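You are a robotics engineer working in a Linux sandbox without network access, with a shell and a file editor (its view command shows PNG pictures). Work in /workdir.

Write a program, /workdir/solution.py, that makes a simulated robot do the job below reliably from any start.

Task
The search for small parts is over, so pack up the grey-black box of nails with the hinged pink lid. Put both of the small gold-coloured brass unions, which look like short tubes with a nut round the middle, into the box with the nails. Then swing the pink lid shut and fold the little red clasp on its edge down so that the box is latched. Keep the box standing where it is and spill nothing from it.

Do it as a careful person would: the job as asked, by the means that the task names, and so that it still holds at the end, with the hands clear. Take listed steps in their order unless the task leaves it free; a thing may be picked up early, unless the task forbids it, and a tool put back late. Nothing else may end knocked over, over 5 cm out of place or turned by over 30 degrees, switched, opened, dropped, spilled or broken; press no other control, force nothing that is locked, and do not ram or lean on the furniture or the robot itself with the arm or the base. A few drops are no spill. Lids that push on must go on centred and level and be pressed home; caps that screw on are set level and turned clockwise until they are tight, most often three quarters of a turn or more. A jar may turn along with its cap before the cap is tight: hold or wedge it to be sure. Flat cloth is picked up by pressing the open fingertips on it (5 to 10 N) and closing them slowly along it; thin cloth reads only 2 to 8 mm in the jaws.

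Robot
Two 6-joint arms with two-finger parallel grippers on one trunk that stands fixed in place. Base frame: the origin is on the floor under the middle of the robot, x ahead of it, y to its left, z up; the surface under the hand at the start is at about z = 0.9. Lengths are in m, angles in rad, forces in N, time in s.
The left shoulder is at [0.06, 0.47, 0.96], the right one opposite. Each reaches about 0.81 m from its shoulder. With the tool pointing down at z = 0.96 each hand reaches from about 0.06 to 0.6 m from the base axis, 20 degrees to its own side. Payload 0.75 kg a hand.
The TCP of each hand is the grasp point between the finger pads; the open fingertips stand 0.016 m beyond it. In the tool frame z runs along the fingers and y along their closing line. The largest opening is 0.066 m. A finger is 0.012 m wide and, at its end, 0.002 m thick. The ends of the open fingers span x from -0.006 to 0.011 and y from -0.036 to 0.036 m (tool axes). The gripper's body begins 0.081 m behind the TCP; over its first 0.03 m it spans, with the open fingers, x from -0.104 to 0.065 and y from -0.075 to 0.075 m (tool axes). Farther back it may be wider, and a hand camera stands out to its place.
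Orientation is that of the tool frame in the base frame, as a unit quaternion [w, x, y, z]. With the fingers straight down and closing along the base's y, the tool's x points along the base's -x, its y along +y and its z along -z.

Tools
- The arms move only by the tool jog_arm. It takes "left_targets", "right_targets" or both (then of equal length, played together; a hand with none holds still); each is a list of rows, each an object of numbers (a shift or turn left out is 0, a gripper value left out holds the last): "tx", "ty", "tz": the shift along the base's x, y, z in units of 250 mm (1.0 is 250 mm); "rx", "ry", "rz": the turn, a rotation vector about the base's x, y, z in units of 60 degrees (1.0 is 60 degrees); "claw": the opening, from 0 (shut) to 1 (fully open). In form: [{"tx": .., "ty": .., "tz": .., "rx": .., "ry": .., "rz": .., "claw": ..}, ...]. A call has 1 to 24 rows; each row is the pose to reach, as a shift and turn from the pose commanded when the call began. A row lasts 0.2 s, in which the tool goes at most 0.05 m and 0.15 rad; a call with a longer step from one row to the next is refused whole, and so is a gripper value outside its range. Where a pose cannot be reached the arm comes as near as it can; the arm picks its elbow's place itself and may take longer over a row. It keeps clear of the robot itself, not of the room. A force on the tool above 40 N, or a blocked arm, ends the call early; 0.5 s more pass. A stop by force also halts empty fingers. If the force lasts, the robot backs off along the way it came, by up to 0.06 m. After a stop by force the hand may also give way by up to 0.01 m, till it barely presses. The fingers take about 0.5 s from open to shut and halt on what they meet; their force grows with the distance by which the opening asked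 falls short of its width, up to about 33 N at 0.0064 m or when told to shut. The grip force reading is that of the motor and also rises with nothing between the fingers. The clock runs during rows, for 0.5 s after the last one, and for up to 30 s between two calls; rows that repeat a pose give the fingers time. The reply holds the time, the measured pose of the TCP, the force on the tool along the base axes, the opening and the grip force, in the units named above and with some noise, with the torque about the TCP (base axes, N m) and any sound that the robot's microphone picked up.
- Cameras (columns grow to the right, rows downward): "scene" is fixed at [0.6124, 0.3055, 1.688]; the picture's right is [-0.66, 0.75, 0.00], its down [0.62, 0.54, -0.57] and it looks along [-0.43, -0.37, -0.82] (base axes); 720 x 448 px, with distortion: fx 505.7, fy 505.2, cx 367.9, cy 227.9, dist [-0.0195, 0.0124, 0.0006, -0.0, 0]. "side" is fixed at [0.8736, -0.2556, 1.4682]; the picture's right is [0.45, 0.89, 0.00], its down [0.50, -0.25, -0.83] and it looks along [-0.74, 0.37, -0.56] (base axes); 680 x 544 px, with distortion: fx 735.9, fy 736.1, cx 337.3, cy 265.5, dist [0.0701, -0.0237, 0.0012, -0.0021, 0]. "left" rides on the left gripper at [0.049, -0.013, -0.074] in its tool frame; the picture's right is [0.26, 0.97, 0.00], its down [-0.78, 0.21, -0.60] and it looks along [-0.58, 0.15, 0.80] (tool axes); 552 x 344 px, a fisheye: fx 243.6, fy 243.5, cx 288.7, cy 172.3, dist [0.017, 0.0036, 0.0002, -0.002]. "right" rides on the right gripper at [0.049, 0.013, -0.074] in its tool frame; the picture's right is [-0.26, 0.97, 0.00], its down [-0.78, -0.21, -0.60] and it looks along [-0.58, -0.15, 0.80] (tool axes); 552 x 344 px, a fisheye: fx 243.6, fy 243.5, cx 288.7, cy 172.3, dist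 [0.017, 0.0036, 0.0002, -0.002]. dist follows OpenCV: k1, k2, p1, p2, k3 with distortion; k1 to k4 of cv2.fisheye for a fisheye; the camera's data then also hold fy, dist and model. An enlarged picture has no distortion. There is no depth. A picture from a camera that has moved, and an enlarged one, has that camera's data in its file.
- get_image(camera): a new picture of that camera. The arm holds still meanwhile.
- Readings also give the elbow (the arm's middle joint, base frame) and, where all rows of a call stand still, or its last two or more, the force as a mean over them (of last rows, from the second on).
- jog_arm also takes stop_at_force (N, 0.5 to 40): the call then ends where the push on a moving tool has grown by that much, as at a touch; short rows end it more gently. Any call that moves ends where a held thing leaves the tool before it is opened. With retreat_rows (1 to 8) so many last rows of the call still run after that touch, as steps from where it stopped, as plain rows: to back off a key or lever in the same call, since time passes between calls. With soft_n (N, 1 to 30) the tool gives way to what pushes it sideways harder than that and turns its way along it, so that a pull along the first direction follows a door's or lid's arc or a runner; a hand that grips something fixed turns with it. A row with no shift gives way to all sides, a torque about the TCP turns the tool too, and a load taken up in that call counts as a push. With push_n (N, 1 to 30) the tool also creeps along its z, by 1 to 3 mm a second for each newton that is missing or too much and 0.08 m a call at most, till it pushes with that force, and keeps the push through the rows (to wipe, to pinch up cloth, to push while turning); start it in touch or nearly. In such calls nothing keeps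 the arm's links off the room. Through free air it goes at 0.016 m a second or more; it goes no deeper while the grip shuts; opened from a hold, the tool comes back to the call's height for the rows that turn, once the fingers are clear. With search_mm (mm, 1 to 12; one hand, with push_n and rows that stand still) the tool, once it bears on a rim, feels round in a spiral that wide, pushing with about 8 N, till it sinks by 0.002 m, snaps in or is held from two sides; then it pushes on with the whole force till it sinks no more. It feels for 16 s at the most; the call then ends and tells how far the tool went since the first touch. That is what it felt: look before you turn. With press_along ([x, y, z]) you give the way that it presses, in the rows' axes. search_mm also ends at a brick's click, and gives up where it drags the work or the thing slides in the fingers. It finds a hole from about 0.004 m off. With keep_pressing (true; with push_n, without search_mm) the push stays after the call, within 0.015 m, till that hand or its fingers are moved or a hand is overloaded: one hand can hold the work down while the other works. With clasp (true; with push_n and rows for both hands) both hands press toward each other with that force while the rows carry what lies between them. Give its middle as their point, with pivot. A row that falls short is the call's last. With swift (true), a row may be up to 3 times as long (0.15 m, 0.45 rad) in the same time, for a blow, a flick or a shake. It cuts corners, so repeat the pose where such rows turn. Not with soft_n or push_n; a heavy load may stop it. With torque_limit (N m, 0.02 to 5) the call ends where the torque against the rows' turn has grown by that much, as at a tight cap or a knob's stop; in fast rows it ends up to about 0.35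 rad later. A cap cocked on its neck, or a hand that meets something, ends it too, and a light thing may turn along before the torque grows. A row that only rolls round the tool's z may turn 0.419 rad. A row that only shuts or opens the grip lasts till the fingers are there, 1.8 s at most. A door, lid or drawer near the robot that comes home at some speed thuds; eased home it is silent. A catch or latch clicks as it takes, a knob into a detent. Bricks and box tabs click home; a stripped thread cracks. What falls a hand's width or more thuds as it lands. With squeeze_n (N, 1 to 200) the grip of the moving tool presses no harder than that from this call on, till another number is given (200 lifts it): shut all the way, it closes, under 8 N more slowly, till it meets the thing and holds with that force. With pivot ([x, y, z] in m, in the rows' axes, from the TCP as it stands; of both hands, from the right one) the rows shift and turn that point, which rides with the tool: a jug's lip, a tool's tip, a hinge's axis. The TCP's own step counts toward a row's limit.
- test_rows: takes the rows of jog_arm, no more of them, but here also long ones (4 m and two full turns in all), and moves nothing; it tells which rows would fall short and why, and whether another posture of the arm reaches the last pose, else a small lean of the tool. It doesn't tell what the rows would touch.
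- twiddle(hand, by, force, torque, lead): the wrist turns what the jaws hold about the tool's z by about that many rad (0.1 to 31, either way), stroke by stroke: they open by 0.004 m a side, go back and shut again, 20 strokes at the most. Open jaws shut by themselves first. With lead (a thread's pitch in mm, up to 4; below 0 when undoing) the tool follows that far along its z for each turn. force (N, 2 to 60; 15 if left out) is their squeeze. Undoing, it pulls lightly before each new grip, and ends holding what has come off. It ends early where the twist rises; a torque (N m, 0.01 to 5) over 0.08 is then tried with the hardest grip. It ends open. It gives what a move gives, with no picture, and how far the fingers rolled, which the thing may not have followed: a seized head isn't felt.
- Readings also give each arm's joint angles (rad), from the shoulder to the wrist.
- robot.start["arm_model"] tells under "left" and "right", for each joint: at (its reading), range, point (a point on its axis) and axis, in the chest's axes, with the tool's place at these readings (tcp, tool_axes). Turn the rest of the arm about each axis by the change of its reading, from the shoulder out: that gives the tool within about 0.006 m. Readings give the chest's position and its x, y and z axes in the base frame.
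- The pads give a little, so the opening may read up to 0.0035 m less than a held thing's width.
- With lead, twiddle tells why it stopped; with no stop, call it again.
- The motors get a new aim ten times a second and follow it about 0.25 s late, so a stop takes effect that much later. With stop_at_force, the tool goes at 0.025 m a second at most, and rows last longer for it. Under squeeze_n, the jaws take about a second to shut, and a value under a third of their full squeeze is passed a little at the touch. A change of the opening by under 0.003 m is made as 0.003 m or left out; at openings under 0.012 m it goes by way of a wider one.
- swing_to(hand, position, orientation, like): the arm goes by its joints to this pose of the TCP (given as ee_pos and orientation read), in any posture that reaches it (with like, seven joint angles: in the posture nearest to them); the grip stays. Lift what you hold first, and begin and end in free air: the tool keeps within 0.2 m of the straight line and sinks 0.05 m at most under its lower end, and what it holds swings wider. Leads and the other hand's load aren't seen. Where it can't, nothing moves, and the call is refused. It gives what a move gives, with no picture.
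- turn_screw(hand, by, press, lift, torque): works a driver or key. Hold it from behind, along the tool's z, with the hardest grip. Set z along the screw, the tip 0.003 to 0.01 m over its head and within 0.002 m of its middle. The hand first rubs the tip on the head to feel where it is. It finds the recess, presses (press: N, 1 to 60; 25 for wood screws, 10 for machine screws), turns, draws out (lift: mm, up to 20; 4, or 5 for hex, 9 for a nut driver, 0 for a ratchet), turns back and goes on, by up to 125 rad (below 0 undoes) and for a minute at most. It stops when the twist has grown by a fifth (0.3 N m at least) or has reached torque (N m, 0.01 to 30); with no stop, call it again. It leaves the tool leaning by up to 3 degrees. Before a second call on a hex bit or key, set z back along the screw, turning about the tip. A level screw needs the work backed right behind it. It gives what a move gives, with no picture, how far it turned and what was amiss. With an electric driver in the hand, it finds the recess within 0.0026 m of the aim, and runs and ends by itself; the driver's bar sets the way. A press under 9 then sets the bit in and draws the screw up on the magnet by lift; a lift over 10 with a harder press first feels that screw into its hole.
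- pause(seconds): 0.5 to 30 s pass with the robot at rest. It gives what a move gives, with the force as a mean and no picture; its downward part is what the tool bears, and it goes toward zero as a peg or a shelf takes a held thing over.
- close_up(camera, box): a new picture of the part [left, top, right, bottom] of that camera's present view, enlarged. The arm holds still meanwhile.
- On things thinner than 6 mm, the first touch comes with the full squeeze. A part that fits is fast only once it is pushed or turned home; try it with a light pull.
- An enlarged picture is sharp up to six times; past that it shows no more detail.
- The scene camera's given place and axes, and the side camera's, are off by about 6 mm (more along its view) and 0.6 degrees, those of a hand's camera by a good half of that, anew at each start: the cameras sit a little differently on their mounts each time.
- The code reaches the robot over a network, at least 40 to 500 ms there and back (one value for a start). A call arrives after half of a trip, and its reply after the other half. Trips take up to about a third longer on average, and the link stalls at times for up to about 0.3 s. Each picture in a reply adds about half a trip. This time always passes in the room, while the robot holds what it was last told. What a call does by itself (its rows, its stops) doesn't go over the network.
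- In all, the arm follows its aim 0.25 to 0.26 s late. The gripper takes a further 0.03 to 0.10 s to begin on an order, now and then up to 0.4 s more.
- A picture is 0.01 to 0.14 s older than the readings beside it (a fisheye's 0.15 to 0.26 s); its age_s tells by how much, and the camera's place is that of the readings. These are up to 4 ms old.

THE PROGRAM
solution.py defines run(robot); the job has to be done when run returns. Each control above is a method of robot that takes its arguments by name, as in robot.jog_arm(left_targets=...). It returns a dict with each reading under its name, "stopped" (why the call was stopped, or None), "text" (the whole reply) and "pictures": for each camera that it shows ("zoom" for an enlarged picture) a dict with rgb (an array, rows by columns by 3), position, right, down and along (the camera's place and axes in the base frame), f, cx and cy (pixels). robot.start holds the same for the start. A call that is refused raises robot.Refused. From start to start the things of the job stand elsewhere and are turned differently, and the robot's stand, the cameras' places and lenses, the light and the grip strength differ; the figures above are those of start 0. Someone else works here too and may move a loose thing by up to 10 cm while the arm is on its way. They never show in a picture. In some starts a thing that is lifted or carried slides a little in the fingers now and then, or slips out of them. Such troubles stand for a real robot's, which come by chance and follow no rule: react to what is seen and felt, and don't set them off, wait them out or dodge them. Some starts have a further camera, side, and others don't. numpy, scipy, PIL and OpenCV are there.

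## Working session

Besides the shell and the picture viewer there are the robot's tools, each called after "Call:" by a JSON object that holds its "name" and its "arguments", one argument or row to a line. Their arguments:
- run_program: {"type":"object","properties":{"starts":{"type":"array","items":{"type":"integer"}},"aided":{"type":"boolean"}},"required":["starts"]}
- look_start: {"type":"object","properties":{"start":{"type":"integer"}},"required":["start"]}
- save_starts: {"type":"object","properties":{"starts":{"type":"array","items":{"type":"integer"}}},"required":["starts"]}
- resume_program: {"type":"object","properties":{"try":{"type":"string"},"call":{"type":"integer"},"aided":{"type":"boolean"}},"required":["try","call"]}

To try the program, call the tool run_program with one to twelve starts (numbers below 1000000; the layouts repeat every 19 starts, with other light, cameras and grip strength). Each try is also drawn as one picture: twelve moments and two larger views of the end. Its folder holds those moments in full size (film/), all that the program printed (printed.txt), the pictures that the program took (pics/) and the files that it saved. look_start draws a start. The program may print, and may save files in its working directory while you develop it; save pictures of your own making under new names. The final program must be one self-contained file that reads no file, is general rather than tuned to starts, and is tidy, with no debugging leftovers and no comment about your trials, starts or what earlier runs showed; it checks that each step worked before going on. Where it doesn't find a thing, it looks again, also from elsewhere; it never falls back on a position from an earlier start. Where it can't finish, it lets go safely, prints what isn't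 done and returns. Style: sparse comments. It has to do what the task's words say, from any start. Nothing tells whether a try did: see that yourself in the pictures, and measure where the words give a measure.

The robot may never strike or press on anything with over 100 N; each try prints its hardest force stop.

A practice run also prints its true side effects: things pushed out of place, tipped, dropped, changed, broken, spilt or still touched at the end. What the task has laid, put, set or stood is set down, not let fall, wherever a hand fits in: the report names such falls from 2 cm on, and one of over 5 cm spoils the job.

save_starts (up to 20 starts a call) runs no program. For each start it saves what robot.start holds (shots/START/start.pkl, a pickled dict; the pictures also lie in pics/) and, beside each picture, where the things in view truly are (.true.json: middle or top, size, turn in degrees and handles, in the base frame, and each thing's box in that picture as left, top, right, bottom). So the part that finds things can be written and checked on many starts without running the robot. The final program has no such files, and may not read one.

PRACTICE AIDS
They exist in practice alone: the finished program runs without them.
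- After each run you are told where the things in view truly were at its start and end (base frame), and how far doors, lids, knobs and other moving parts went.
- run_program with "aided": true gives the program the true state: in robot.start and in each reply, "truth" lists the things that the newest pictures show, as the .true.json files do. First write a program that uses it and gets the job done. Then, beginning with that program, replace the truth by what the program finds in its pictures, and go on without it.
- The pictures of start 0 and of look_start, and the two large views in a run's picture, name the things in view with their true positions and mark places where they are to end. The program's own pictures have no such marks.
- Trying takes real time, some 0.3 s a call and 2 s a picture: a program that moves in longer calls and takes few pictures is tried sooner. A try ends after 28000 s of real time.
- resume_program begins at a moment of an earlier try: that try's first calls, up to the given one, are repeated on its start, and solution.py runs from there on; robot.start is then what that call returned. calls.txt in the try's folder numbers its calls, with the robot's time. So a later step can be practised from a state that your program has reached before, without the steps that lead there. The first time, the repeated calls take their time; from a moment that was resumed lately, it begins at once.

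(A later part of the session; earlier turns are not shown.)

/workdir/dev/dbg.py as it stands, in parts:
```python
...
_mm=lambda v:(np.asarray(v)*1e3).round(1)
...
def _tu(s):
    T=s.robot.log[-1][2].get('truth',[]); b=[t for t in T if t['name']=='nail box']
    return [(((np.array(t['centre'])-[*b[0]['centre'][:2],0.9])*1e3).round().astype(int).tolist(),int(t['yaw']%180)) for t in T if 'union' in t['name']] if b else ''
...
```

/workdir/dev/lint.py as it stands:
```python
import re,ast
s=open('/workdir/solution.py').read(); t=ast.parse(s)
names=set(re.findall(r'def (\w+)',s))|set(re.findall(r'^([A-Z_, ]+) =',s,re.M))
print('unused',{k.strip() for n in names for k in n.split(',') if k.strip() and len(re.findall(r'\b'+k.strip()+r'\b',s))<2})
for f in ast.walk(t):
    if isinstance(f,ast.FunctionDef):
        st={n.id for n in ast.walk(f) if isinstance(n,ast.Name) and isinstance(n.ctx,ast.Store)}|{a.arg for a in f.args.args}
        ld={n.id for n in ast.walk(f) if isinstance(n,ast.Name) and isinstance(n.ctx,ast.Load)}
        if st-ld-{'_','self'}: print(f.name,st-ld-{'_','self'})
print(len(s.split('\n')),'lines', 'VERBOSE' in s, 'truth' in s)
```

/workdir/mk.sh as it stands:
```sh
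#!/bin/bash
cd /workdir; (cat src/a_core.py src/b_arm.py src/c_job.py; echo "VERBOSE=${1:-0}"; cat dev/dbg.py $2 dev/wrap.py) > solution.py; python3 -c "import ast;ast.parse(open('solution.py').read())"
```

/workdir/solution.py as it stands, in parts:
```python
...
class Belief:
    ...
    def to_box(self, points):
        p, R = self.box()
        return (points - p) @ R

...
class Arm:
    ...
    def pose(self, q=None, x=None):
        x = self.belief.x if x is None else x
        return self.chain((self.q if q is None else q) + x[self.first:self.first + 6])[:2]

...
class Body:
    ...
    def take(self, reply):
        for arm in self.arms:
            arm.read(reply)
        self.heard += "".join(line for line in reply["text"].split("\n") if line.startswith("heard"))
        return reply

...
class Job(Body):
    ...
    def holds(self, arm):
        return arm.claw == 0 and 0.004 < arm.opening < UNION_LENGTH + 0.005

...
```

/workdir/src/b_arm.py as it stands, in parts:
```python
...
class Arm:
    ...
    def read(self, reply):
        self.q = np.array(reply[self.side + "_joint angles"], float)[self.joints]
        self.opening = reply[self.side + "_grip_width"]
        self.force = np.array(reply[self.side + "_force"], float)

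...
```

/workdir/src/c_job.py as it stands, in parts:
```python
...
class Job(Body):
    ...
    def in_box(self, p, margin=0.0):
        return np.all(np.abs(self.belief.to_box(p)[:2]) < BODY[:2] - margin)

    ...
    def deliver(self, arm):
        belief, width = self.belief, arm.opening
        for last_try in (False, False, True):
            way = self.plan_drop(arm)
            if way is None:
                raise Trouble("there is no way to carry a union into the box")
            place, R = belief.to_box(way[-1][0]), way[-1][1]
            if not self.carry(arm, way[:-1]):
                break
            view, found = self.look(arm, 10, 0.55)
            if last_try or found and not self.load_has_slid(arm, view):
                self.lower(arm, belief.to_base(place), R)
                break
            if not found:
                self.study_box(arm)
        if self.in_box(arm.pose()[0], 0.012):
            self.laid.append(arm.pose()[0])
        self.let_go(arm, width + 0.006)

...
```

Call:
{"name": "run_program", "arguments": {
  "starts": [1030,1031,1032,1033,1034,1035]
}}

```text
start 1030: the program ran to its end; ended at 231 s after 116 calls; force stops 0; side effects: none; picture: runs/075_start1030/film.png
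truly, at the start (base frame, m): brass union middle [0.434, 0.201, 0.906], turned -63.0 degrees; nail box middle [0.409, -0.08, 0.917], turned -90.0 degrees; brass union middle [0.403, -0.255, 0.906], turned -116.0 degrees; nail box lid middle [0.504, -0.08, 0.935], turned to 166.0 degrees (shut 0.0, open 166.0); nail box clasp middle [0.557, -0.08, 0.953], turned to 60.0 degrees (shut 0.0, open 60.0); rusty nail middle [0.382, -0.143, 0.906], turned -87.0 degrees; rusty nail middle [0.393, -0.146, 0.91], turned -120.0 degrees; rusty nail middle [0.387, -0.129, 0.91], turned -128.0 degrees; rusty nail middle [0.391, -0.144, 0.906], turned 91.0 degrees; rusty nail middle [0.407, -0.145, 0.913], turned 116.0 degrees; rusty nail middle [0.405, -0.136, 0.909], turned 67.0 degrees; rusty nail middle [0.397, -0.136, 0.906], turned -82.0 degrees; rusty nail middle [0.414, -0.142, 0.913], turned -69.0 degrees; rusty nail middle [0.402, -0.14, 0.906], turned -84.0 degrees; rusty nail middle [0.411, -0.141, 0.91], turned -104.0 degrees; rusty nail middle [0.411, -0.142, 0.906], turned 95.0 degrees
truly, at the end (base frame, m): brass union middle [0.393, -0.117, 0.914], turned -21.0 degrees; nail box middle [0.413, -0.081, 0.917], turned -92.0 degrees; brass union middle [0.385, -0.152, 0.914], turned -165.0 degrees; nail box lid middle [0.414, -0.081, 0.946], turned to -0.0 degrees (shut 0.0, open 166.0); nail box clasp middle [0.367, -0.08, 0.933], turned to -0.0 degrees (shut 0.0, open 60.0); vice jaw middle [0.285, -0.7, 0.97], slid to 0.0 (shut 0.0, open 0.08); rusty nail middle [0.41, -0.148, 0.912], turned 118.0 degrees; rusty nail middle [0.386, -0.145, 0.906], turned -85.0 degrees; rusty nail middle [0.399, -0.147, 0.91], turned -114.0 degrees; rusty nail middle [0.394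, -0.144, 0.906], turned 90.0 degrees; rusty nail middle [0.427, -0.147, 0.912], turned 95.0 degrees; rusty nail middle [0.417, -0.143, 0.913], turned -70.0 degrees; rusty nail middle [0.414, -0.143, 0.906], turned 93.0 degrees; rusty nail middle [0.405, -0.141, 0.906], turned -87.0 degrees; rusty nail middle [0.409, -0.137, 0.909], turned 68.0 degrees; rusty nail middle [0.414, -0.142, 0.91], turned -107.0 degrees
truly, parts that move: nail box lid turns from 0 (shut) to 166 (open) degrees: 166 at the start, -0 to 166 on the way, -0 at the end; nail box clasp turns from 0 (shut) to 60 (open) degrees: 60 at the start, -0 to 60 on the way, -0 at the end; vice jaw slides from 0 (shut) to 80 (open) mm: 0 at the start, 0 to 0 on the way, 0 at the end; vice screw bar turns from 0 (shut) to 200 (open) degrees: 0 at the start, 0 to 0 on the way, 0 at the end
Both unions are in the box, and the box is shut and latched.

start 1031: the program ran to its end; ended at 243 s after 114 calls; force stops 0; side effects: none; picture: runs/075_start1031/film.png
truly, at the start (base frame, m): brass union middle [0.276, 0.144, 0.906], turned -33.0 degrees; nail box middle [0.359, -0.03, 0.917], turned -90.0 degrees; brass union middle [0.411, -0.196, 0.906], turned -94.0 degrees; nail box lid middle [0.454, -0.03, 0.935], turned to 166.0 degrees (shut 0.0, open 166.0); nail box clasp middle [0.507, -0.03, 0.953], turned to 60.0 degrees (shut 0.0, open 60.0); rusty nail middle [0.343, 0.025, 0.917], turned -128.0 degrees; rusty nail middle [0.339, 0.034, 0.914], turned -65.0 degrees; rusty nail middle [0.359, 0.033, 0.916], turned 45.0 degrees; rusty nail middle [0.338, 0.03, 0.909], turned -124.0 degrees; rusty nail middle [0.328, 0.032, 0.906], turned -88.0 degrees; rusty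 nail middle [0.352, 0.03, 0.913], turned 120.0 degrees; rusty nail middle [0.349, 0.029, 0.91], turned 67.0 degrees; rusty nail middle [0.339, 0.03, 0.906], turned 93.0 degrees; rusty nail middle [0.366, 0.027, 0.913], turned -77.0 degrees; rusty nail middle [0.348, 0.027, 0.906], turned -85.0 degrees; rusty nail middle [0.358, 0.029, 0.909], turned -106.0 degrees
truly, at the end (base frame, m): brass union middle [0.336, -0.067, 0.913], turned -13.0 degrees; nail box middle [0.364, -0.032, 0.917], turned -92.0 degrees; brass union middle [0.336, -0.1, 0.915], turned -167.0 degrees; nail box lid middle [0.365, -0.032, 0.946], turned to -0.0 degrees (shut 0.0, open 166.0); nail box clasp middle [0.317, -0.03, 0.933], turned to -0.0 degrees (shut 0.0, open 60.0); vice jaw middle [0.235, -0.65, 0.97], slid to 0.0 (shut 0.0, open 0.08); vice screw bar middle [0.16, -0.65, 0.946], turned to 0.0 degrees (shut 0.0, open 200.0); rusty nail middle [0.36, -0.097, 0.912], turned 114.0 degrees; rusty nail middle [0.346, -0.097, 0.909], turned -121.0 degrees; rusty nail middle [0.345, -0.094, 0.906], turned 90.0 degrees; rusty nail middle [0.337, -0.095, 0.906], turned -89.0 degrees; rusty nail middle [0.378, -0.097, 0.912], turned 95.0 degrees; rusty nail middle [0.367, -0.093, 0.912], turned -69.0 degrees; rusty nail middle [0.365, -0.094, 0.906], turned 93.0 degrees; rusty nail middle [0.387, -0.099, 0.912], turned -128.0 degrees; rusty nail middle [0.364, -0.092, 0.909], turned -107.0 degrees
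truly, parts that move: nail box lid turns from 0 (shut) to 166 (open) degrees: 166 at the start, -0 to 166 on the way, -0 at the end; nail box clasp turns from 0 (shut) to 60 (open) degrees: 60 at the start, -0 to 60 on the way, -0 at the end; vice jaw slides from 0 (shut) to 80 (open) mm: 0 at the start, 0 to 0 on the way, 0 at the end; vice screw bar turns from 0 (shut) to 200 (open) degrees: 0 at the start, 0 to 0 on the way, 0 at the end
Both unions are in the box, and the box is shut and latched.

start 1032: the program ran to its end; ended at 242 s after 119 calls; force stops 0; side effects: none; picture: runs/075_start1032/film.png
truly, at the start (base frame, m): brass union middle [0.292, 0.22, 0.906], turned 113.0 degrees; nail box middle [0.359, -0.03, 0.917], turned -90.0 degrees; brass union middle [0.318, -0.181, 0.906], turned 15.0 degrees; nail box lid middle [0.454, -0.03, 0.935], turned to 166.0 degrees (shut 0.0, open 166.0); nail box clasp middle [0.507, -0.03, 0.953], turned to 60.0 degrees (shut 0.0, open 60.0); rusty nail middle [0.339, 0.034, 0.914], turned -65.0 degrees; rusty nail middle [0.343, 0.025, 0.917], turned -128.0 degrees; rusty nail middle [0.359, 0.033, 0.916], turned 45.0 degrees; rusty nail middle [0.338, 0.03, 0.909], turned -124.0 degrees; rusty nail middle [0.328, 0.032, 0.906], turned -88.0 degrees; rusty nail middle [0.352, 0.029, 0.913], turned 120.0 degrees; rusty nail middle [0.349, 0.029, 0.91], turned 67.0 degrees; rusty nail middle [0.339, 0.03, 0.906], turned 93.0 degrees; rusty nail middle [0.357, -0.095, 0.913], turned 116.0 degrees; rusty nail middle [0.366, 0.027, 0.913], turned -77.0 degrees; rusty nail middle [0.348, 0.027, 0.906], turned -85.0 degrees
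truly, at the end (base frame, m): nail box middle [0.363, -0.031, 0.917], turned -91.0 degrees; brass union middle [0.336, -0.1, 0.915], turned 10.0 degrees; nail box lid middle [0.364, -0.031, 0.946], turned to -0.0 degrees (shut 0.0, open 166.0); nail box clasp middle [0.317, -0.03, 0.933], turned to -0.0 degrees (shut 0.0, open 60.0); vice jaw middle [0.234, -0.65, 0.97], slid to 0.0 (shut 0.0, open 0.08); vice screw bar middle [0.16, -0.65, 0.946], turned to 0.0 degrees (shut 0.0, open 200.0); rusty nail middle [0.36, -0.096, 0.912], turned 114.0 degrees; rusty nail middle [0.346, -0.096, 0.909], turned -121.0 degrees; rusty nail middle [0.345, -0.094, 0.906], turned 90.0 degrees; rusty nail middle [0.336, -0.095, 0.906], turned -87.0 degrees; rusty nail middle [0.378, -0.096, 0.912], turned 96.0 degrees; rusty nail middle [0.368, -0.093, 0.912], turned -70.0 degrees; rusty nail middle [0.387, -0.098, 0.912], turned -127.0 degrees; rusty nail middle [0.365, -0.092, 0.909], turned -107.0 degrees; rusty nail middle [0.355, -0.091, 0.906], turned -85.0 degrees; rusty nail middle [0.359, -0.087, 0.909], turned 67.0 degrees
truly, parts that move: nail box lid turns from 0 (shut) to 166 (open) degrees: 166 at the start, -0 to 166 on the way, -0 at the end; nail box clasp turns from 0 (shut) to 60 (open) degrees: 60 at the start, -0 to 60 on the way, -0 at the end; vice jaw slides from 0 (shut) to 80 (open) mm: 0 at the start, 0 to 0 on the way, 0 at the end; vice screw bar turns from 0 (shut) to 200 (open) degrees: 0 at the start, 0 to 0 on the way, 0 at the end
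Both unions are in the box, and the box is shut and latched.

start 1033: the program ran to its end; ended at 253 s after 116 calls; force stops 0; side effects: none; picture: runs/075_start1033/film.png
truly, at the start (base frame, m): brass union middle [0.459, 0.125, 0.906], turned 20.0 degrees; nail box middle [0.359, -0.03, 0.917], turned -90.0 degrees; brass union middle [0.496, -0.213, 0.906], turned 62.0 degrees; nail box lid middle [0.454, -0.03, 0.935], turned to 166.0 degrees (shut 0.0, open 166.0); nail box clasp middle [0.507, -0.03, 0.953], turned to 60.0 degrees (shut 0.0, open 60.0); rusty nail middle [0.339, 0.034, 0.914], turned -65.0 degrees; rusty nail middle [0.343, 0.025, 0.917], turned -128.0 degrees; rusty nail middle [0.359, 0.033, 0.916], turned 45.0 degrees; rusty nail middle [0.328, 0.032, 0.906], turned -88.0 degrees; rusty nail middle [0.338, 0.03, 0.909], turned -124.0 degrees; rusty nail middle [0.352, 0.03, 0.913], turned 120.0 degrees; rusty nail middle [0.349, 0.029, 0.91], turned 67.0 degrees; rusty nail middle [0.339, 0.03, 0.906], turned 93.0 degrees; rusty nail middle [0.348, 0.027, 0.906], turned -85.0 degrees; rusty nail middle [0.366, 0.027, 0.913], turned -77.0 degrees; rusty nail middle [0.358, 0.029, 0.909], turned -106.0 degrees
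truly, at the end (base frame, m): brass union middle [0.34, -0.067, 0.914], turned 1.0 degrees; nail box middle [0.364, -0.031, 0.917], turned -92.0 degrees; brass union middle [0.336, -0.101, 0.915], turned 10.0 degrees; nail box lid middle [0.365, -0.032, 0.946], turned to -0.0 degrees (shut 0.0, open 166.0); nail box clasp middle [0.317, -0.03, 0.933], turned to -0.0 degrees (shut 0.0, open 60.0); vice jaw middle [0.235, -0.65, 0.97], slid to 0.0 (shut 0.0, open 0.08); vice screw bar middle [0.16, -0.65, 0.946], turned to 0.0 degrees (shut 0.0, open 200.0); rusty nail middle [0.36, -0.097, 0.912], turned 115.0 degrees; rusty nail middle [0.346, -0.096, 0.91], turned -120.0 degrees; rusty nail middle [0.345, -0.094, 0.906], turned 90.0 degrees; rusty nail middle [0.336, -0.096, 0.906], turned -88.0 degrees; rusty nail middle [0.378, -0.097, 0.912], turned 95.0 degrees; rusty nail middle [0.367, -0.093, 0.912], turned -69.0 degrees; rusty nail middle [0.387, -0.098, 0.913], turned -128.0 degrees; rusty nail middle [0.364, -0.092, 0.909], turned -107.0 degrees; rusty nail middle [0.359, -0.087, 0.909], turned 69.0 degrees
truly, parts that move: nail box lid turns from 0 (shut) to 166 (open) degrees: 166 at the start, -0 to 166 on the way, -0 at the end; nail box clasp turns from 0 (shut) to 60 (open) degrees: 60 at the start, -0 to 60 on the way, -0 at the end; vice jaw slides from 0 (shut) to 80 (open) mm: 0 at the start, 0 to 0 on the way, 0 at the end; vice screw bar turns from 0 (shut) to 200 (open) degrees: 0 at the start, 0 to 0 on the way, 0 at the end; counting scale tare button slides from 0 (shut) to 2 (open) mm: -0 at the start, -0 to -0 on the way, -0 at the end
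Both unions are in the box, and the box is shut and latched.

start 1034: the program ran to its end; ended at 246 s after 122 calls; force stops 0; side effects: none; picture: runs/075_start1034/film.png
truly, at the start (base frame, m): brass union middle [0.295, 0.067, 0.906], turned 93.0 degrees; nail box middle [0.358, -0.08, 0.917], turned -90.0 degrees; brass union middle [0.367, -0.244, 0.906], turned 104.0 degrees; nail box lid middle [0.454, -0.08, 0.935], turned to 166.0 degrees (shut 0.0, open 166.0); nail box clasp middle [0.507, -0.08, 0.953], turned to 60.0 degrees (shut 0.0, open 60.0); rusty nail middle [0.343, -0.146, 0.91], turned -120.0 degrees; rusty nail middle [0.357, -0.145, 0.913], turned 116.0 degrees; rusty nail middle [0.332, -0.143, 0.906], turned -87.0 degrees; rusty nail middle [0.337, -0.129, 0.91], turned -128.0 degrees; rusty nail middle [0.341, -0.144, 0.906], turned 91.0 degrees; rusty nail middle [0.364, -0.142, 0.913], turned -69.0 degrees; rusty nail middle [0.355, -0.136, 0.909], turned 67.0 degrees; rusty nail middle [0.361, -0.141, 0.91], turned -104.0 degrees; rusty nail middle [0.375, -0.145, 0.912], turned 96.0 degrees; rusty nail middle [0.347, -0.136, 0.906], turned -82.0 degrees; rusty nail middle [0.351, -0.14, 0.906], turned -84.0 degrees
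truly, at the end (base frame, m): brass union middle [0.336, -0.115, 0.912], turned 135.0 degrees; nail box middle [0.363, -0.081, 0.917], turned -91.0 degrees; brass union middle [0.339, -0.151, 0.917], turned 4.0 degrees; nail box lid middle [0.364, -0.081, 0.946], turned to -0.0 degrees (shut 0.0, open 166.0); nail box clasp middle [0.316, -0.08, 0.933], turned to -0.0 degrees (shut 0.0, open 60.0); vice jaw middle [0.234, -0.7, 0.97], slid to 0.0 (shut 0.0, open 0.08); rusty nail middle [0.359, -0.146, 0.912], turned 113.0 degrees; rusty nail middle [0.345, -0.146, 0.909], turned -122.0 degrees; rusty nail middle [0.344, -0.144, 0.906], turned 90.0 degrees; rusty nail middle [0.334, -0.144, 0.906], turned -87.0 degrees; rusty nail middle [0.377, -0.147, 0.912], turned 95.0 degrees; rusty nail middle [0.366, -0.143, 0.912], turned -69.0 degrees; rusty nail middle [0.387, -0.148, 0.912], turned -126.0 degrees; rusty nail middle [0.363, -0.142, 0.909], turned -107.0 degrees; rusty nail middle [0.358, -0.137, 0.909], turned 69.0 degrees; rusty nail middle [0.354, -0.141, 0.906], turned -86.0 degrees
truly, parts that move: nail box lid turns from 0 (shut) to 166 (open) degrees: 166 at the start, -0 to 166 on the way, -0 at the end; nail box clasp turns from 0 (shut) to 60 (open) degrees: 60 at the start, -0 to 60 on the way, -0 at the end; vice jaw slides from 0 (shut) to 80 (open) mm: 0 at the start, 0 to 0 on the way, 0 at the end
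Both unions are in the box, and the box is shut and latched.

start 1035: the program ran to its end; ended at 235 s after 113 calls; force stops 0; side effects: none; picture: runs/075_start1035/film.png
truly, at the start (base frame, m): brass union middle [0.335, 0.156, 0.906], turned 113.0 degrees; nail box middle [0.359, -0.03, 0.917], turned -90.0 degrees; brass union middle [0.381, -0.324, 0.906], turned 123.0 degrees; nail box lid middle [0.454, -0.03, 0.935], turned to 166.0 degrees (shut 0.0, open 166.0); nail box clasp middle [0.507, -0.03, 0.953], turned to 60.0 degrees (shut 0.0, open 60.0); rusty nail middle [0.339, 0.034, 0.914], turned -65.0 degrees; rusty nail middle [0.343, 0.025, 0.917], turned -128.0 degrees; rusty nail middle [0.359, 0.033, 0.916], turned 45.0 degrees; rusty nail middle [0.328, 0.032, 0.906], turned -88.0 degrees; rusty nail middle [0.338, 0.03, 0.909], turned -124.0 degrees; rusty nail middle [0.352, 0.029, 0.913], turned 120.0 degrees; rusty nail middle [0.349, 0.029, 0.91], turned 67.0 degrees; rusty nail middle [0.339, 0.03, 0.906], turned 93.0 degrees; rusty nail middle [0.348, 0.027, 0.906], turned -85.0 degrees; rusty nail middle [0.366, 0.027, 0.913], turned -77.0 degrees; rusty nail middle [0.358, 0.029, 0.909], turned -106.0 degrees
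truly, at the end (base frame, m): brass union middle [0.339, -0.068, 0.913], turned -180.0 degrees; nail box middle [0.363, -0.03, 0.917], turned -91.0 degrees; brass union middle [0.337, -0.101, 0.915], turned -170.0 degrees; nail box lid middle [0.364, -0.03, 0.946], turned to -0.0 degrees (shut 0.0, open 166.0); nail box clasp middle [0.316, -0.03, 0.933], turned to -0.0 degrees (shut 0.0, open 60.0); vice jaw middle [0.234, -0.65, 0.97], slid to 0.0 (shut 0.0, open 0.08); vice screw bar middle [0.16, -0.65, 0.946], turned to 0.0 degrees (shut 0.0, open 200.0); rusty nail middle [0.36, -0.096, 0.912], turned 115.0 degrees; rusty nail middle [0.336, -0.097, 0.906], turned -91.0 degrees; rusty nail middle [0.346, -0.096, 0.909], turned -120.0 degrees; rusty nail middle [0.345, -0.094, 0.906], turned 90.0 degrees; rusty nail middle [0.378, -0.096, 0.912], turned 96.0 degrees; rusty nail middle [0.367, -0.092, 0.912], turned -69.0 degrees; rusty nail middle [0.388, -0.098, 0.912], turned -125.0 degrees; rusty nail middle [0.364, -0.091, 0.909], turned -106.0 degrees; rusty nail middle [0.358, -0.086, 0.909], turned 68.0 degrees
truly, parts that move: nail box lid turns from 0 (shut) to 166 (open) degrees: 166 at the start, -0 to 166 on the way, -0 at the end; nail box clasp turns from 0 (shut) to 60 (open) degrees: 60 at the start, -0 to 60 on the way, -0 at the end; vice jaw slides from 0 (shut) to 80 (open) mm: 0 at the start, 0 to 0 on the way, 0 at the end; vice screw bar turns from 0 (shut) to 200 (open) degrees: 0 at the start, 0 to 0 on the way, 0 at the end; counting scale tare button slides from 0 (shut) to 2 (open) mm: -0 at the start, -0 to -0 on the way, -0 at the end
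Both unions are in the box, and the box is shut and latched.
```

```bash
cd /workdir; for r in 074_start1024 074_start1025 074_start1028 075_start1032 075_start1034; do echo $r: $(ls runs/$r/pics | grep png | grep -v '^000' | sed 's/.png//' | sed 's/_left/L/;s/_right/R/;s/_scene/c/;s/_side/s/' | tr '\n' ' '); done; cat runs/07[45]_start*/printed.txt | sort | uniq -c; python3 - <<'E'
import cv2,numpy as np,glob
rows=[]
for r in ('075_start1032',):
    fs=[f for f in sorted(glob.glob(f'/workdir/runs/{r}/pics/*.png')) if ('left' in f or 'right' in f) and '/000' not in f][4:]
    ims=[]
    for f in fs:
        im=cv2.resize(cv2.imread(f),(400,250),interpolation=cv2.INTER_AREA); cv2.putText(im,f.split('/')[-1],(3,14),0,0.5,(0,255,255),1); ims.append(im)
    while len(ims)%4: ims.append(np.zeros_like(ims[0]))
    cv2.imwrite('/workdir/v/a.png',np.vstack([np.hstack(ims[i:i+4]) for i in range(0,len(ims),4)]))
E
```

```text
074_start1024: 002c 003s 007L 011L 017R 021R 024c 025s 029L 033L 048L 060L 063c 064s 067R 072R 085R 096R 101L 117L 122R 143R
074_start1025: 002c 003s 007L 011L 017R 021R 023c 024s 027R 031R 046R 058R 061c 062s 066L 070L 073L 093L 095L 106L 110L 125L 130R 158R
074_start1028: 002c 003s 007L 011L 017R 021R 023c 024s 027L 032L 046L 057L 060c 061s 064R 068R 083R 094R 099L 116L 121R 148R
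075_start1032: 002c 003s 007L 011L 017R 021R 023c 024s 027R 033R 037R 048R 060R 063c 064s 067L 072L 089L 100L 103L 119L 124R 147R
075_start1034: 002c 003s 007L 011L 016R 021R 023c 024s 028L 032L 036L 039L 055L 066L 069c 070s 073R 077R 089R 100R 105L 121L 126R 149R
     12 Both unions are in the box, and the box is shut and latched.
```

View /workdir/v/a.png

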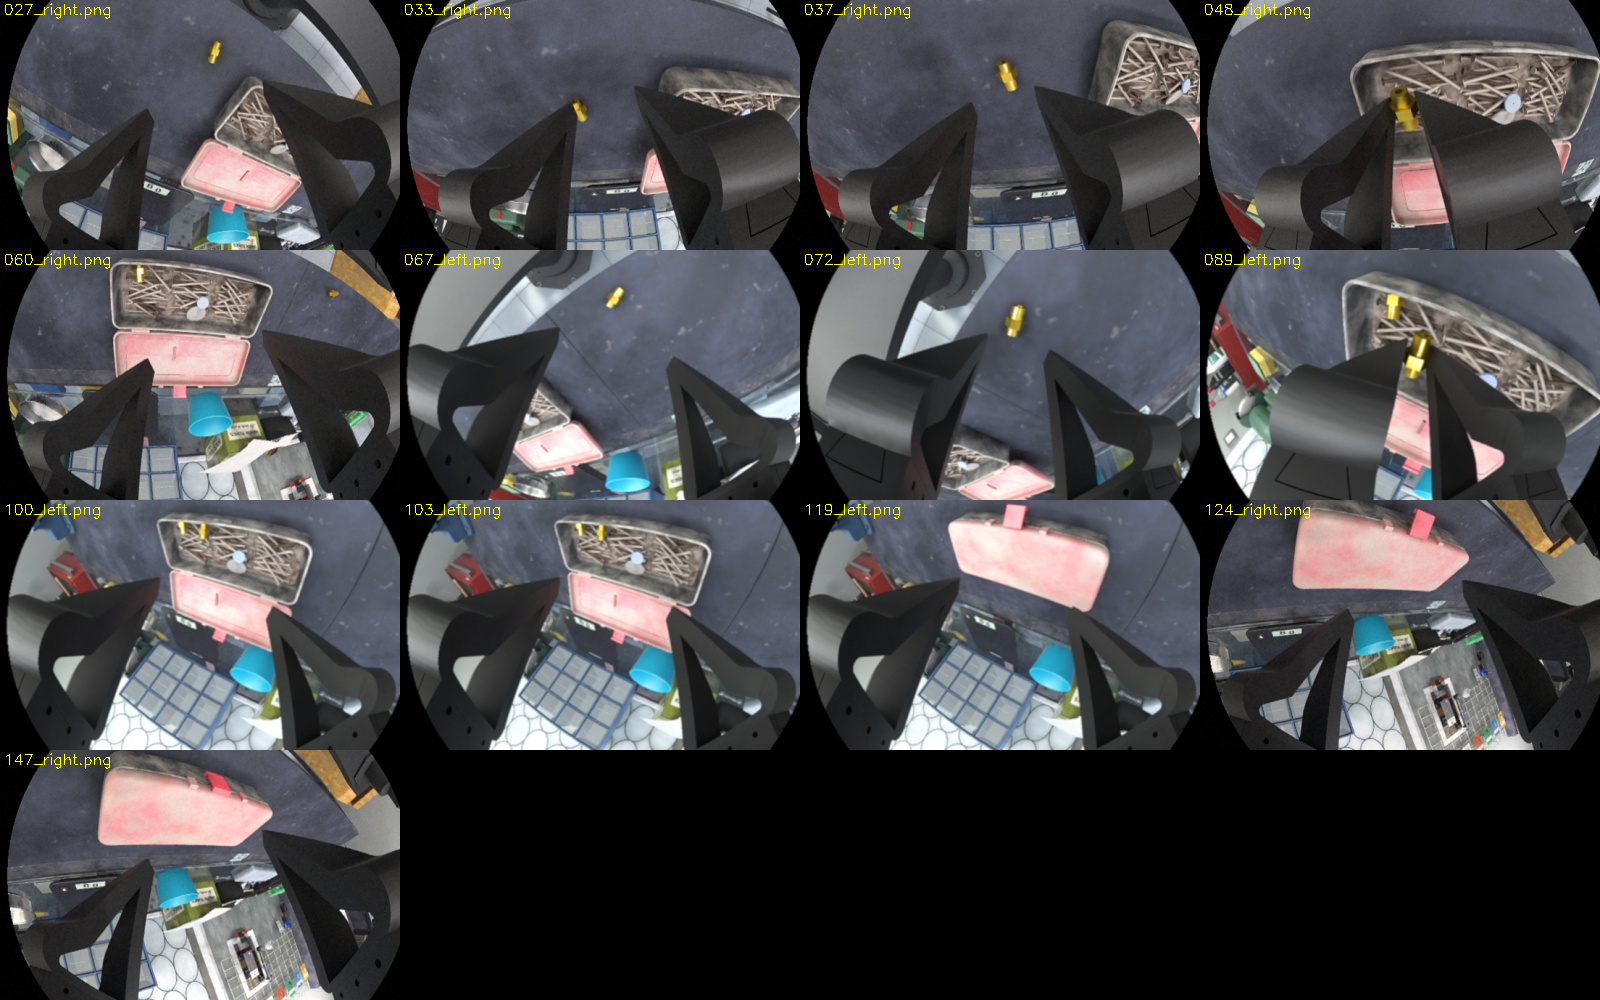

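```bash
cd /workdir; for r in runs/07[45]_start*; do echo ${r: -4}: $(ls $r/pics | grep png | grep -v '^000' | sed 's/.png//' | sed 's/.*_left/L/;s/.*_right/R/;s/.*_scene/c/;s/.*_side/s/' | tr -d '\n'); done; cat > dev/o_slip.py <<'E'
QUIET=('clasp_angle','count_inside')
_init=Job.__init__
def _i(s,robot):
    robot.start=dict(robot.start); robot.start['pictures']={k:v for k,v in robot.start['pictures'].items() if k!='side'}
    _init(s,robot); s.slips=0; print('fixed',s.fixed)
Job.__init__=_i
_mv=Job.move
def _move(s,arm,poses,*a,**k):
    if s.holds(arm) and a[:1]==(0.012,):
        s.slips+=1
        if s.slips==2:
            key=arm.side+'_targets'
            s.robot.jog_arm(**{key:[{'claw':0.4}]*3}); s.take(s.robot.jog_arm(**{key:[{'claw':0.0}]*3}))
            print('SLIP at',_mm(s.belief.to_box(arm.pose()[0])),_tu(s))
    return _mv(s,arm,poses,*a,**k)
Job.move=_move
E
./mk.sh -1 dev/o_slip.py; sed -i 's/(_track if VERBOSE>=0 else _nails)(len(s.log)-1,r\[.truth.\])/pass/' solution.py
```

```text
1024: csLLRRcsLLLLcsRRRRLLRR
1025: csLLRRcsRRRRcsLLLLLLLLRR
1026: csLLRRcsRRRRcsLLLLLLRR
1027: csLLRRcsRRRRcsLLLLLLRR
1028: csLLRRcsLLLLcsRRRRLLRR
1029: csLLRRcsRRRRcsLLLLLLRR
1030: csLLRRcsRRRRcsLLLLLLLRR
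1031: csLLRRcsRRRRcsLLLLLLRR
1032: csLLRRcsRRRRRcsLLLLLLRR
1033: csLLRRcsRRRRcsLLLLLLRR
1034: csLLRRcsLLLLLLcsRRRRLLRR
1035: csLLRRcsLLLLcsRRRRLLRR
```

Call:
{"name": "run_program", "arguments": {
  "starts": [1025,1034,1028],
  "aided": true
}}

```text
start 1025: the program ran to its end; ended at 283 s after 145 calls; force stops 0; side effects: none; picture: runs/076_start1025/film.png
truly, at the start (base frame, m): brass union middle [0.543, 0.136, 0.906], turned 24.0 degrees; nail box middle [0.408, -0.08, 0.917], turned -90.0 degrees; brass union middle [0.441, -0.314, 0.906], turned -34.0 degrees; nail box lid middle [0.504, -0.08, 0.935], turned to 166.0 degrees (shut 0.0, open 166.0); nail box clasp middle [0.557, -0.08, 0.953], turned to 60.0 degrees (shut 0.0, open 60.0); rusty nail middle [0.382, -0.143, 0.906], turned -87.0 degrees; rusty nail middle [0.393, -0.146, 0.91], turned -120.0 degrees; rusty nail middle [0.387, -0.129, 0.91], turned -128.0 degrees; rusty nail middle [0.391, -0.144, 0.906], turned 91.0 degrees; rusty nail middle [0.407, -0.145, 0.913], turned 116.0 degrees; rusty nail middle [0.405, -0.136, 0.909], turned 67.0 degrees; rusty nail middle [0.397, -0.136, 0.906], turned -82.0 degrees; rusty nail middle [0.414, -0.142, 0.913], turned -69.0 degrees; rusty nail middle [0.401, -0.141, 0.906], turned -84.0 degrees; rusty nail middle [0.411, -0.141, 0.91], turned -104.0 degrees; rusty nail middle [0.425, -0.145, 0.912], turned 96.0 degrees
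truly, at the end (base frame, m): brass union middle [0.393, -0.119, 0.914], turned -35.0 degrees; nail box middle [0.414, -0.079, 0.917], turned -91.0 degrees; brass union middle [0.394, -0.149, 0.917], turned -2.0 degrees; nail box lid middle [0.415, -0.079, 0.946], turned to -0.0 degrees (shut 0.0, open 166.0); nail box clasp middle [0.367, -0.079, 0.933], turned to -0.0 degrees (shut 0.0, open 60.0); vice jaw middle [0.284, -0.7, 0.97], slid to 0.0 (shut 0.0, open 0.08); rusty nail middle [0.413, -0.149, 0.912], turned 110.0 degrees; rusty nail middle [0.385, -0.144, 0.906], turned -86.0 degrees; rusty nail middle [0.397, -0.145, 0.909], turned -122.0 degrees; rusty nail middle [0.396, -0.143, 0.906], turned 90.0 degrees; vice screw bar middle [0.21, -0.7, 0.946], turned to 0.0 degrees (shut 0.0, open 200.0); rusty nail middle [0.419, -0.142, 0.912], turned -69.0 degrees; rusty nail middle [0.396, -0.132, 0.909], turned -134.0 degrees; rusty nail middle [0.41, -0.136, 0.909], turned 69.0 degrees; rusty nail middle [0.416, -0.14, 0.909], turned -106.0 degrees; rusty nail middle [0.439, -0.147, 0.912], turned -124.0 degrees
truly, parts that move: nail box lid turns from 0 (shut) to 166 (open) degrees: 166 at the start, -0 to 166 on the way, -0 at the end; nail box clasp turns from 0 (shut) to 60 (open) degrees: 60 at the start, -0 to 60 on the way, -0 at the end; vice jaw slides from 0 (shut) to 80 (open) mm: 0 at the start, 0 to 0 on the way, 0 at the end; vice screw bar turns from 0 (shut) to 200 (open) degrees: 0 at the start, 0 to 0 on the way, 0 at the end
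fixed ['scene']
SLIP at [ 82.4 157.5  52.7] [([52, 156, 6], 68), ([33, -234, 6], 146)]
[38] let_go l w0.0 at [ 64.3 120.1  53.8] tilt 31 [([52, 156, 6], 68), ([33, -234, 6], 146)] -> [([52, 156, 6], 68), ([33, -234, 6], 146)]
[41] count_inside []
[68] let_go l w0.0129 at [-18.8 -38.6  19.5] tilt 35 [([-17, -37, 24], 157), ([33, -234, 6], 146)] -> [([-19, -40, 14], 147), ([33, -234, 6], 146)]
[71] count_inside [array([-24.3, -35.4,  18. ])]
[99] let_go r w0.0129 at [-21.5 -70.   11.7] tilt 0 [([-19, -40, 14], 147), ([-18, -71, 20], 179)] -> [([-19, -40, 14], 147), ([-19, -71, 17], 179)]
[102] count_inside [array([-21.2, -69.9,  18. ]), array([-20.4, -40.9,  18. ])]
   >> 113 ['heard: thud']
   >> 136 ['heard: click']
[144] clasp_angle 1
Both unions are in the box, and the box is shut and latched.

start 1034: the program ran to its end; ended at 276 s after 133 calls; force stops 0; side effects: none; picture: runs/076_start1034/film.png
truly, at the start (base frame, m): brass union middle [0.295, 0.067, 0.906], turned 93.0 degrees; nail box middle [0.358, -0.08, 0.917], turned -90.0 degrees; brass union middle [0.367, -0.244, 0.906], turned 104.0 degrees; nail box lid middle [0.454, -0.08, 0.935], turned to 166.0 degrees (shut 0.0, open 166.0); nail box clasp middle [0.507, -0.08, 0.953], turned to 60.0 degrees (shut 0.0, open 60.0); rusty nail middle [0.343, -0.146, 0.91], turned -120.0 degrees; rusty nail middle [0.357, -0.145, 0.913], turned 116.0 degrees; rusty nail middle [0.332, -0.143, 0.906], turned -87.0 degrees; rusty nail middle [0.337, -0.129, 0.91], turned -128.0 degrees; rusty nail middle [0.341, -0.144, 0.906], turned 91.0 degrees; rusty nail middle [0.364, -0.142, 0.913], turned -69.0 degrees; rusty nail middle [0.355, -0.136, 0.909], turned 67.0 degrees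; rusty nail middle [0.361, -0.141, 0.91], turned -104.0 degrees; rusty nail middle [0.375, -0.145, 0.912], turned 96.0 degrees; rusty nail middle [0.347, -0.136, 0.906], turned -82.0 degrees; rusty nail middle [0.351, -0.14, 0.906], turned -84.0 degrees
truly, at the end (base frame, m): brass union middle [0.336, -0.116, 0.913], turned -12.0 degrees; nail box middle [0.363, -0.081, 0.917], turned -91.0 degrees; brass union middle [0.335, -0.152, 0.915], turned 11.0 degrees; nail box lid middle [0.364, -0.081, 0.946], turned to -0.0 degrees (shut 0.0, open 166.0); nail box clasp middle [0.316, -0.08, 0.933], turned to -0.0 degrees (shut 0.0, open 60.0); vice jaw middle [0.234, -0.7, 0.97], slid to 0.0 (shut 0.0, open 0.08); rusty nail middle [0.36, -0.146, 0.912], turned 116.0 degrees; rusty nail middle [0.346, -0.146, 0.909], turned -120.0 degrees; rusty nail middle [0.345, -0.144, 0.906], turned 90.0 degrees; rusty nail middle [0.336, -0.144, 0.906], turned -87.0 degrees; rusty nail middle [0.378, -0.147, 0.912], turned 95.0 degrees; rusty nail middle [0.367, -0.143, 0.912], turned -69.0 degrees; rusty nail middle [0.364, -0.143, 0.906], turned 93.0 degrees; rusty nail middle [0.364, -0.142, 0.909], turned -107.0 degrees; rusty nail middle [0.387, -0.148, 0.913], turned -128.0 degrees; rusty nail middle [0.358, -0.137, 0.909], turned 68.0 degrees
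truly, parts that move: nail box lid turns from 0 (shut) to 166 (open) degrees: 166 at the start, -0 to 166 on the way, -0 at the end; nail box clasp turns from 0 (shut) to 60 (open) degrees: 60 at the start, -0 to 60 on the way, -0 at the end; vice jaw slides from 0 (shut) to 80 (open) mm: 0 at the start, 0 to 0 on the way, 0 at the end
fixed ['scene']
SLIP at [-52.6  96.7  46.8] [([-88, 48, 6], 177), ([8, -164, 6], 104)]
[34] let_go l w0.0 at [-40.5  53.2  45.6] tilt 18 [([-88, 48, 6], 177), ([8, -164, 6], 104)] -> [([-88, 48, 6], 177), ([8, -164, 6], 104)]
[37] count_inside []
[61] let_go r w0.0123 at [-22.7 -69.9  12.5] tilt 0 [([-88, 48, 6], 177), ([-22, -71, 20], 4)] -> [([-88, 48, 6], 177), ([-26, -71, 15], 11)]
[64] count_inside [array([-25.7, -68.4,  18. ])]
[88] let_go r w0.0129 at [-22.4 -37.5  12.7] tilt 0 [([-20, -38, 20], 171), ([-26, -71, 15], 11)] -> [([-26, -35, 13], 170), ([-25, -71, 15], 11)]
[91] count_inside [array([-29.5, -34.4,  18. ]), array([-25.6, -68.2,  18. ])]
   >> 103 ['heard: thud']
   >> 125 ['heard: click']
[132] clasp_angle 0
Both unions are in the box, and the box is shut and latched.

start 1028: the program ran to its end; ended at 288 s after 141 calls; force stops 0; side effects: none; picture: runs/076_start1028/film.png
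truly, at the start (base frame, m): brass union middle [0.33, 0.119, 0.906], turned -164.0 degrees; nail box middle [0.359, -0.03, 0.917], turned -90.0 degrees; brass union middle [0.463, -0.224, 0.906], turned -179.0 degrees; nail box lid middle [0.454, -0.03, 0.935], turned to 166.0 degrees (shut 0.0, open 166.0); nail box clasp middle [0.507, -0.03, 0.953], turned to 60.0 degrees (shut 0.0, open 60.0); rusty nail middle [0.343, 0.025, 0.917], turned -128.0 degrees; rusty nail middle [0.339, 0.034, 0.914], turned -65.0 degrees; rusty nail middle [0.359, 0.033, 0.916], turned 45.0 degrees; rusty nail middle [0.338, 0.03, 0.909], turned -124.0 degrees; rusty nail middle [0.328, 0.032, 0.906], turned -88.0 degrees; rusty nail middle [0.352, 0.03, 0.913], turned 120.0 degrees; rusty nail middle [0.349, 0.029, 0.91], turned 67.0 degrees; rusty nail middle [0.339, 0.03, 0.906], turned 93.0 degrees; rusty nail middle [0.366, 0.027, 0.913], turned -77.0 degrees; rusty nail middle [0.348, 0.027, 0.906], turned -85.0 degrees; rusty nail middle [0.358, 0.029, 0.909], turned -106.0 degrees
truly, at the end (base frame, m): brass union middle [0.337, -0.063, 0.91], turned 156.0 degrees; nail box middle [0.363, -0.03, 0.917], turned -91.0 degrees; brass union middle [0.336, -0.099, 0.915], turned -172.0 degrees; nail box lid middle [0.364, -0.03, 0.946], turned to -0.0 degrees (shut 0.0, open 166.0); nail box clasp middle [0.317, -0.029, 0.933], turned to -0.0 degrees (shut 0.0, open 60.0); vice jaw middle [0.235, -0.65, 0.97], slid to 0.0 (shut 0.0, open 0.08); vice screw bar middle [0.16, -0.65, 0.946], turned to 0.0 degrees (shut 0.0, open 200.0); rusty nail middle [0.361, -0.095, 0.912], turned 112.0 degrees; rusty nail middle [0.347, -0.094, 0.906], turned 85.0 degrees; rusty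 nail middle [0.348, -0.095, 0.909], turned -123.0 degrees; rusty nail middle [0.335, -0.094, 0.906], turned -86.0 degrees; rusty nail middle [0.378, -0.095, 0.912], turned 96.0 degrees; rusty nail middle [0.368, -0.092, 0.913], turned -71.0 degrees; rusty nail middle [0.365, -0.092, 0.906], turned 94.0 degrees; rusty nail middle [0.388, -0.097, 0.912], turned -126.0 degrees; rusty nail middle [0.365, -0.091, 0.91], turned -107.0 degrees
truly, parts that move: nail box lid turns from 0 (shut) to 166 (open) degrees: 166 at the start, -0 to 166 on the way, -0 at the end; nail box clasp turns from 0 (shut) to 60 (open) degrees: 60 at the start, -0 to 60 on the way, -0 at the end; vice jaw slides from 0 (shut) to 80 (open) mm: 0 at the start, 0 to 0 on the way, 0 at the end; vice screw bar turns from 0 (shut) to 200 (open) degrees: 0 at the start, 0 to 0 on the way, 0 at the end; counting scale tare button slides from 0 (shut) to 2 (open) mm: -0 at the start, -0 to -0 on the way, -0 at the end
fixed ['scene']
SLIP at [-17.9 104.2  47.2] [([-26, 134, 12], 56), ([104, -194, 6], 1)]
[34] let_go l w0.0 at [-20.7  56.8  46.3] tilt 12 [([-26, 134, 12], 56), ([104, -194, 6], 1)] -> [([-26, 134, 12], 56), ([104, -194, 6], 1)]
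[37] count_inside []
[64] let_go l w0.0115 at [-21.2 -39.2  17.7] tilt 25 [([-24, -34, 28], 146), ([104, -194, 6], 1)] -> [([-25, -36, 13], 154), ([105, -194, 6], 1)]
[67] count_inside [array([-26.5, -34.1,  18. ])]
[94] let_go r w0.0131 at [-21.8 -69.7  12.9] tilt 0 [([-25, -36, 13], 154), ([-20, -71, 21], 8)] -> [([-25, -36, 13], 155), ([-26, -70, 15], 8)]
[97] count_inside [array([-26.9, -35.9,  18. ]), array([-32.5, -68.8,  18. ])]
   >> 109 ['heard: thud']
   >> 133 ['heard: click']
[140] clasp_angle 6
Both unions are in the box, and the box is shut and latched.
```

```bash
cd /workdir; python3 - <<'E'
def sub(f,a,b):
    s=open(f).read(); assert s.count(a)==1,(f,a,s.count(a)); open(f,'w').write(s.replace(a,b))
sub('src/c_job.py','        if self.in_box(arm.pose()[0], 0.012):','        if self.holds(arm) and self.in_box(arm.pose()[0], 0.012):')
E
cat src/a_core.py src/b_arm.py src/c_job.py > solution.py; cp solution.py dev/sol_077.py; cp src/*.py src_bak7/; awk 'length>120' solution.py; python3 dev/lint.py; sed -n '/def pick_behind_box/,/def touch_down/p;/    def deliver/,/# The lid/p' solution.py
```

```text
unused {'run'}
locate_box {'layer'}
1280 lines False False
    def pick_behind_box(self, arm):
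        ground = self.belief.to_base([[x, y, 0] for x in (0.06, 0.13) for y in (-0.09, -0.03, 0.03, 0.09)])
        for distance in (0.11, 0.14, 0.12):
            pose = self.viewpoint(arm, ground, distance, wanted=ground)
            if pose is None or self.holds(arm):
                return
            self.travel(arm, *pose, MAX_OPENING, tolerance=None)
            self.pick(self.spot_near(arm, ground.mean(0), 0.16))

    def search_under_lid(self):
        """One hand holds the lid out of the way while the other takes a union from there; returns that other."""
        for holder, *way in filter(None, (self.plan_lid([arm]) for arm in self.arms)):
            arm = self.other(holder)
            self.study_box(holder)
            if self.lid_angle == 0:
                break
            poses, openings, outward = self.lid_sweep(*way, LID_HELD)
            if self.take_lid(holder, poses, openings, outward):
                self.lid_holder, self.lid_angle = holder, LID_HELD
                self.attempt(self.pick_behind_box, arm)
                self.attempt(self.park, arm)
                self.lid_holder, self.lid_angle = None, LID_OPEN
                self.lead_lid(holder, poses[::-1], openings[::-1], n=3)
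            self.leave_lid(holder, outward)
            self.belief.box_may_have_moved(0.006)
            if self.holds(arm):
                self.taken_from = [(p - 0.15 * outward, R) for p, R in self.taken_from]
                self.study_box(arm)
                return arm
        raise Trouble("a union was not found where a hand can take it")

    def touch_down(self, arm, pose):
    def deliver(self, arm):
        belief, width = self.belief, arm.opening
        for last_try in (False, False, True):
            way = self.plan_drop(arm)
            if way is None:
                raise Trouble("there is no way to carry a union into the box")
            place, R = belief.to_box(way[-1][0]), way[-1][1]
            if not self.carry(arm, way[:-1]):
                break
            view, found = self.look(arm, 10, 0.55)
            if last_try or found and not self.load_has_slid(arm, view):
                self.lower(arm, belief.to_base(place), R)
                break
            if not found:
                self.study_box(arm)
        if self.holds(arm) and self.in_box(arm.pose()[0], 0.012):
            self.laid.append(arm.pose()[0])
        self.let_go(arm, width + 0.006)

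    def pack(self):
        for _ in range(10):
            if min(len(self.inside), len(self.laid)) >= 2:
                return
            spot = self.find_union()
            if spot is None and max(len(self.inside), len(self.laid)) >= 2:
                return
            arm = self.pick(spot) if spot else self.search_under_lid()
            if self.holds(arm):
                self.deliver(arm)
            self.count_inside(arm)
        raise Trouble(f"only {len(self.inside)} of the two unions got into the box")

    # The lid
```

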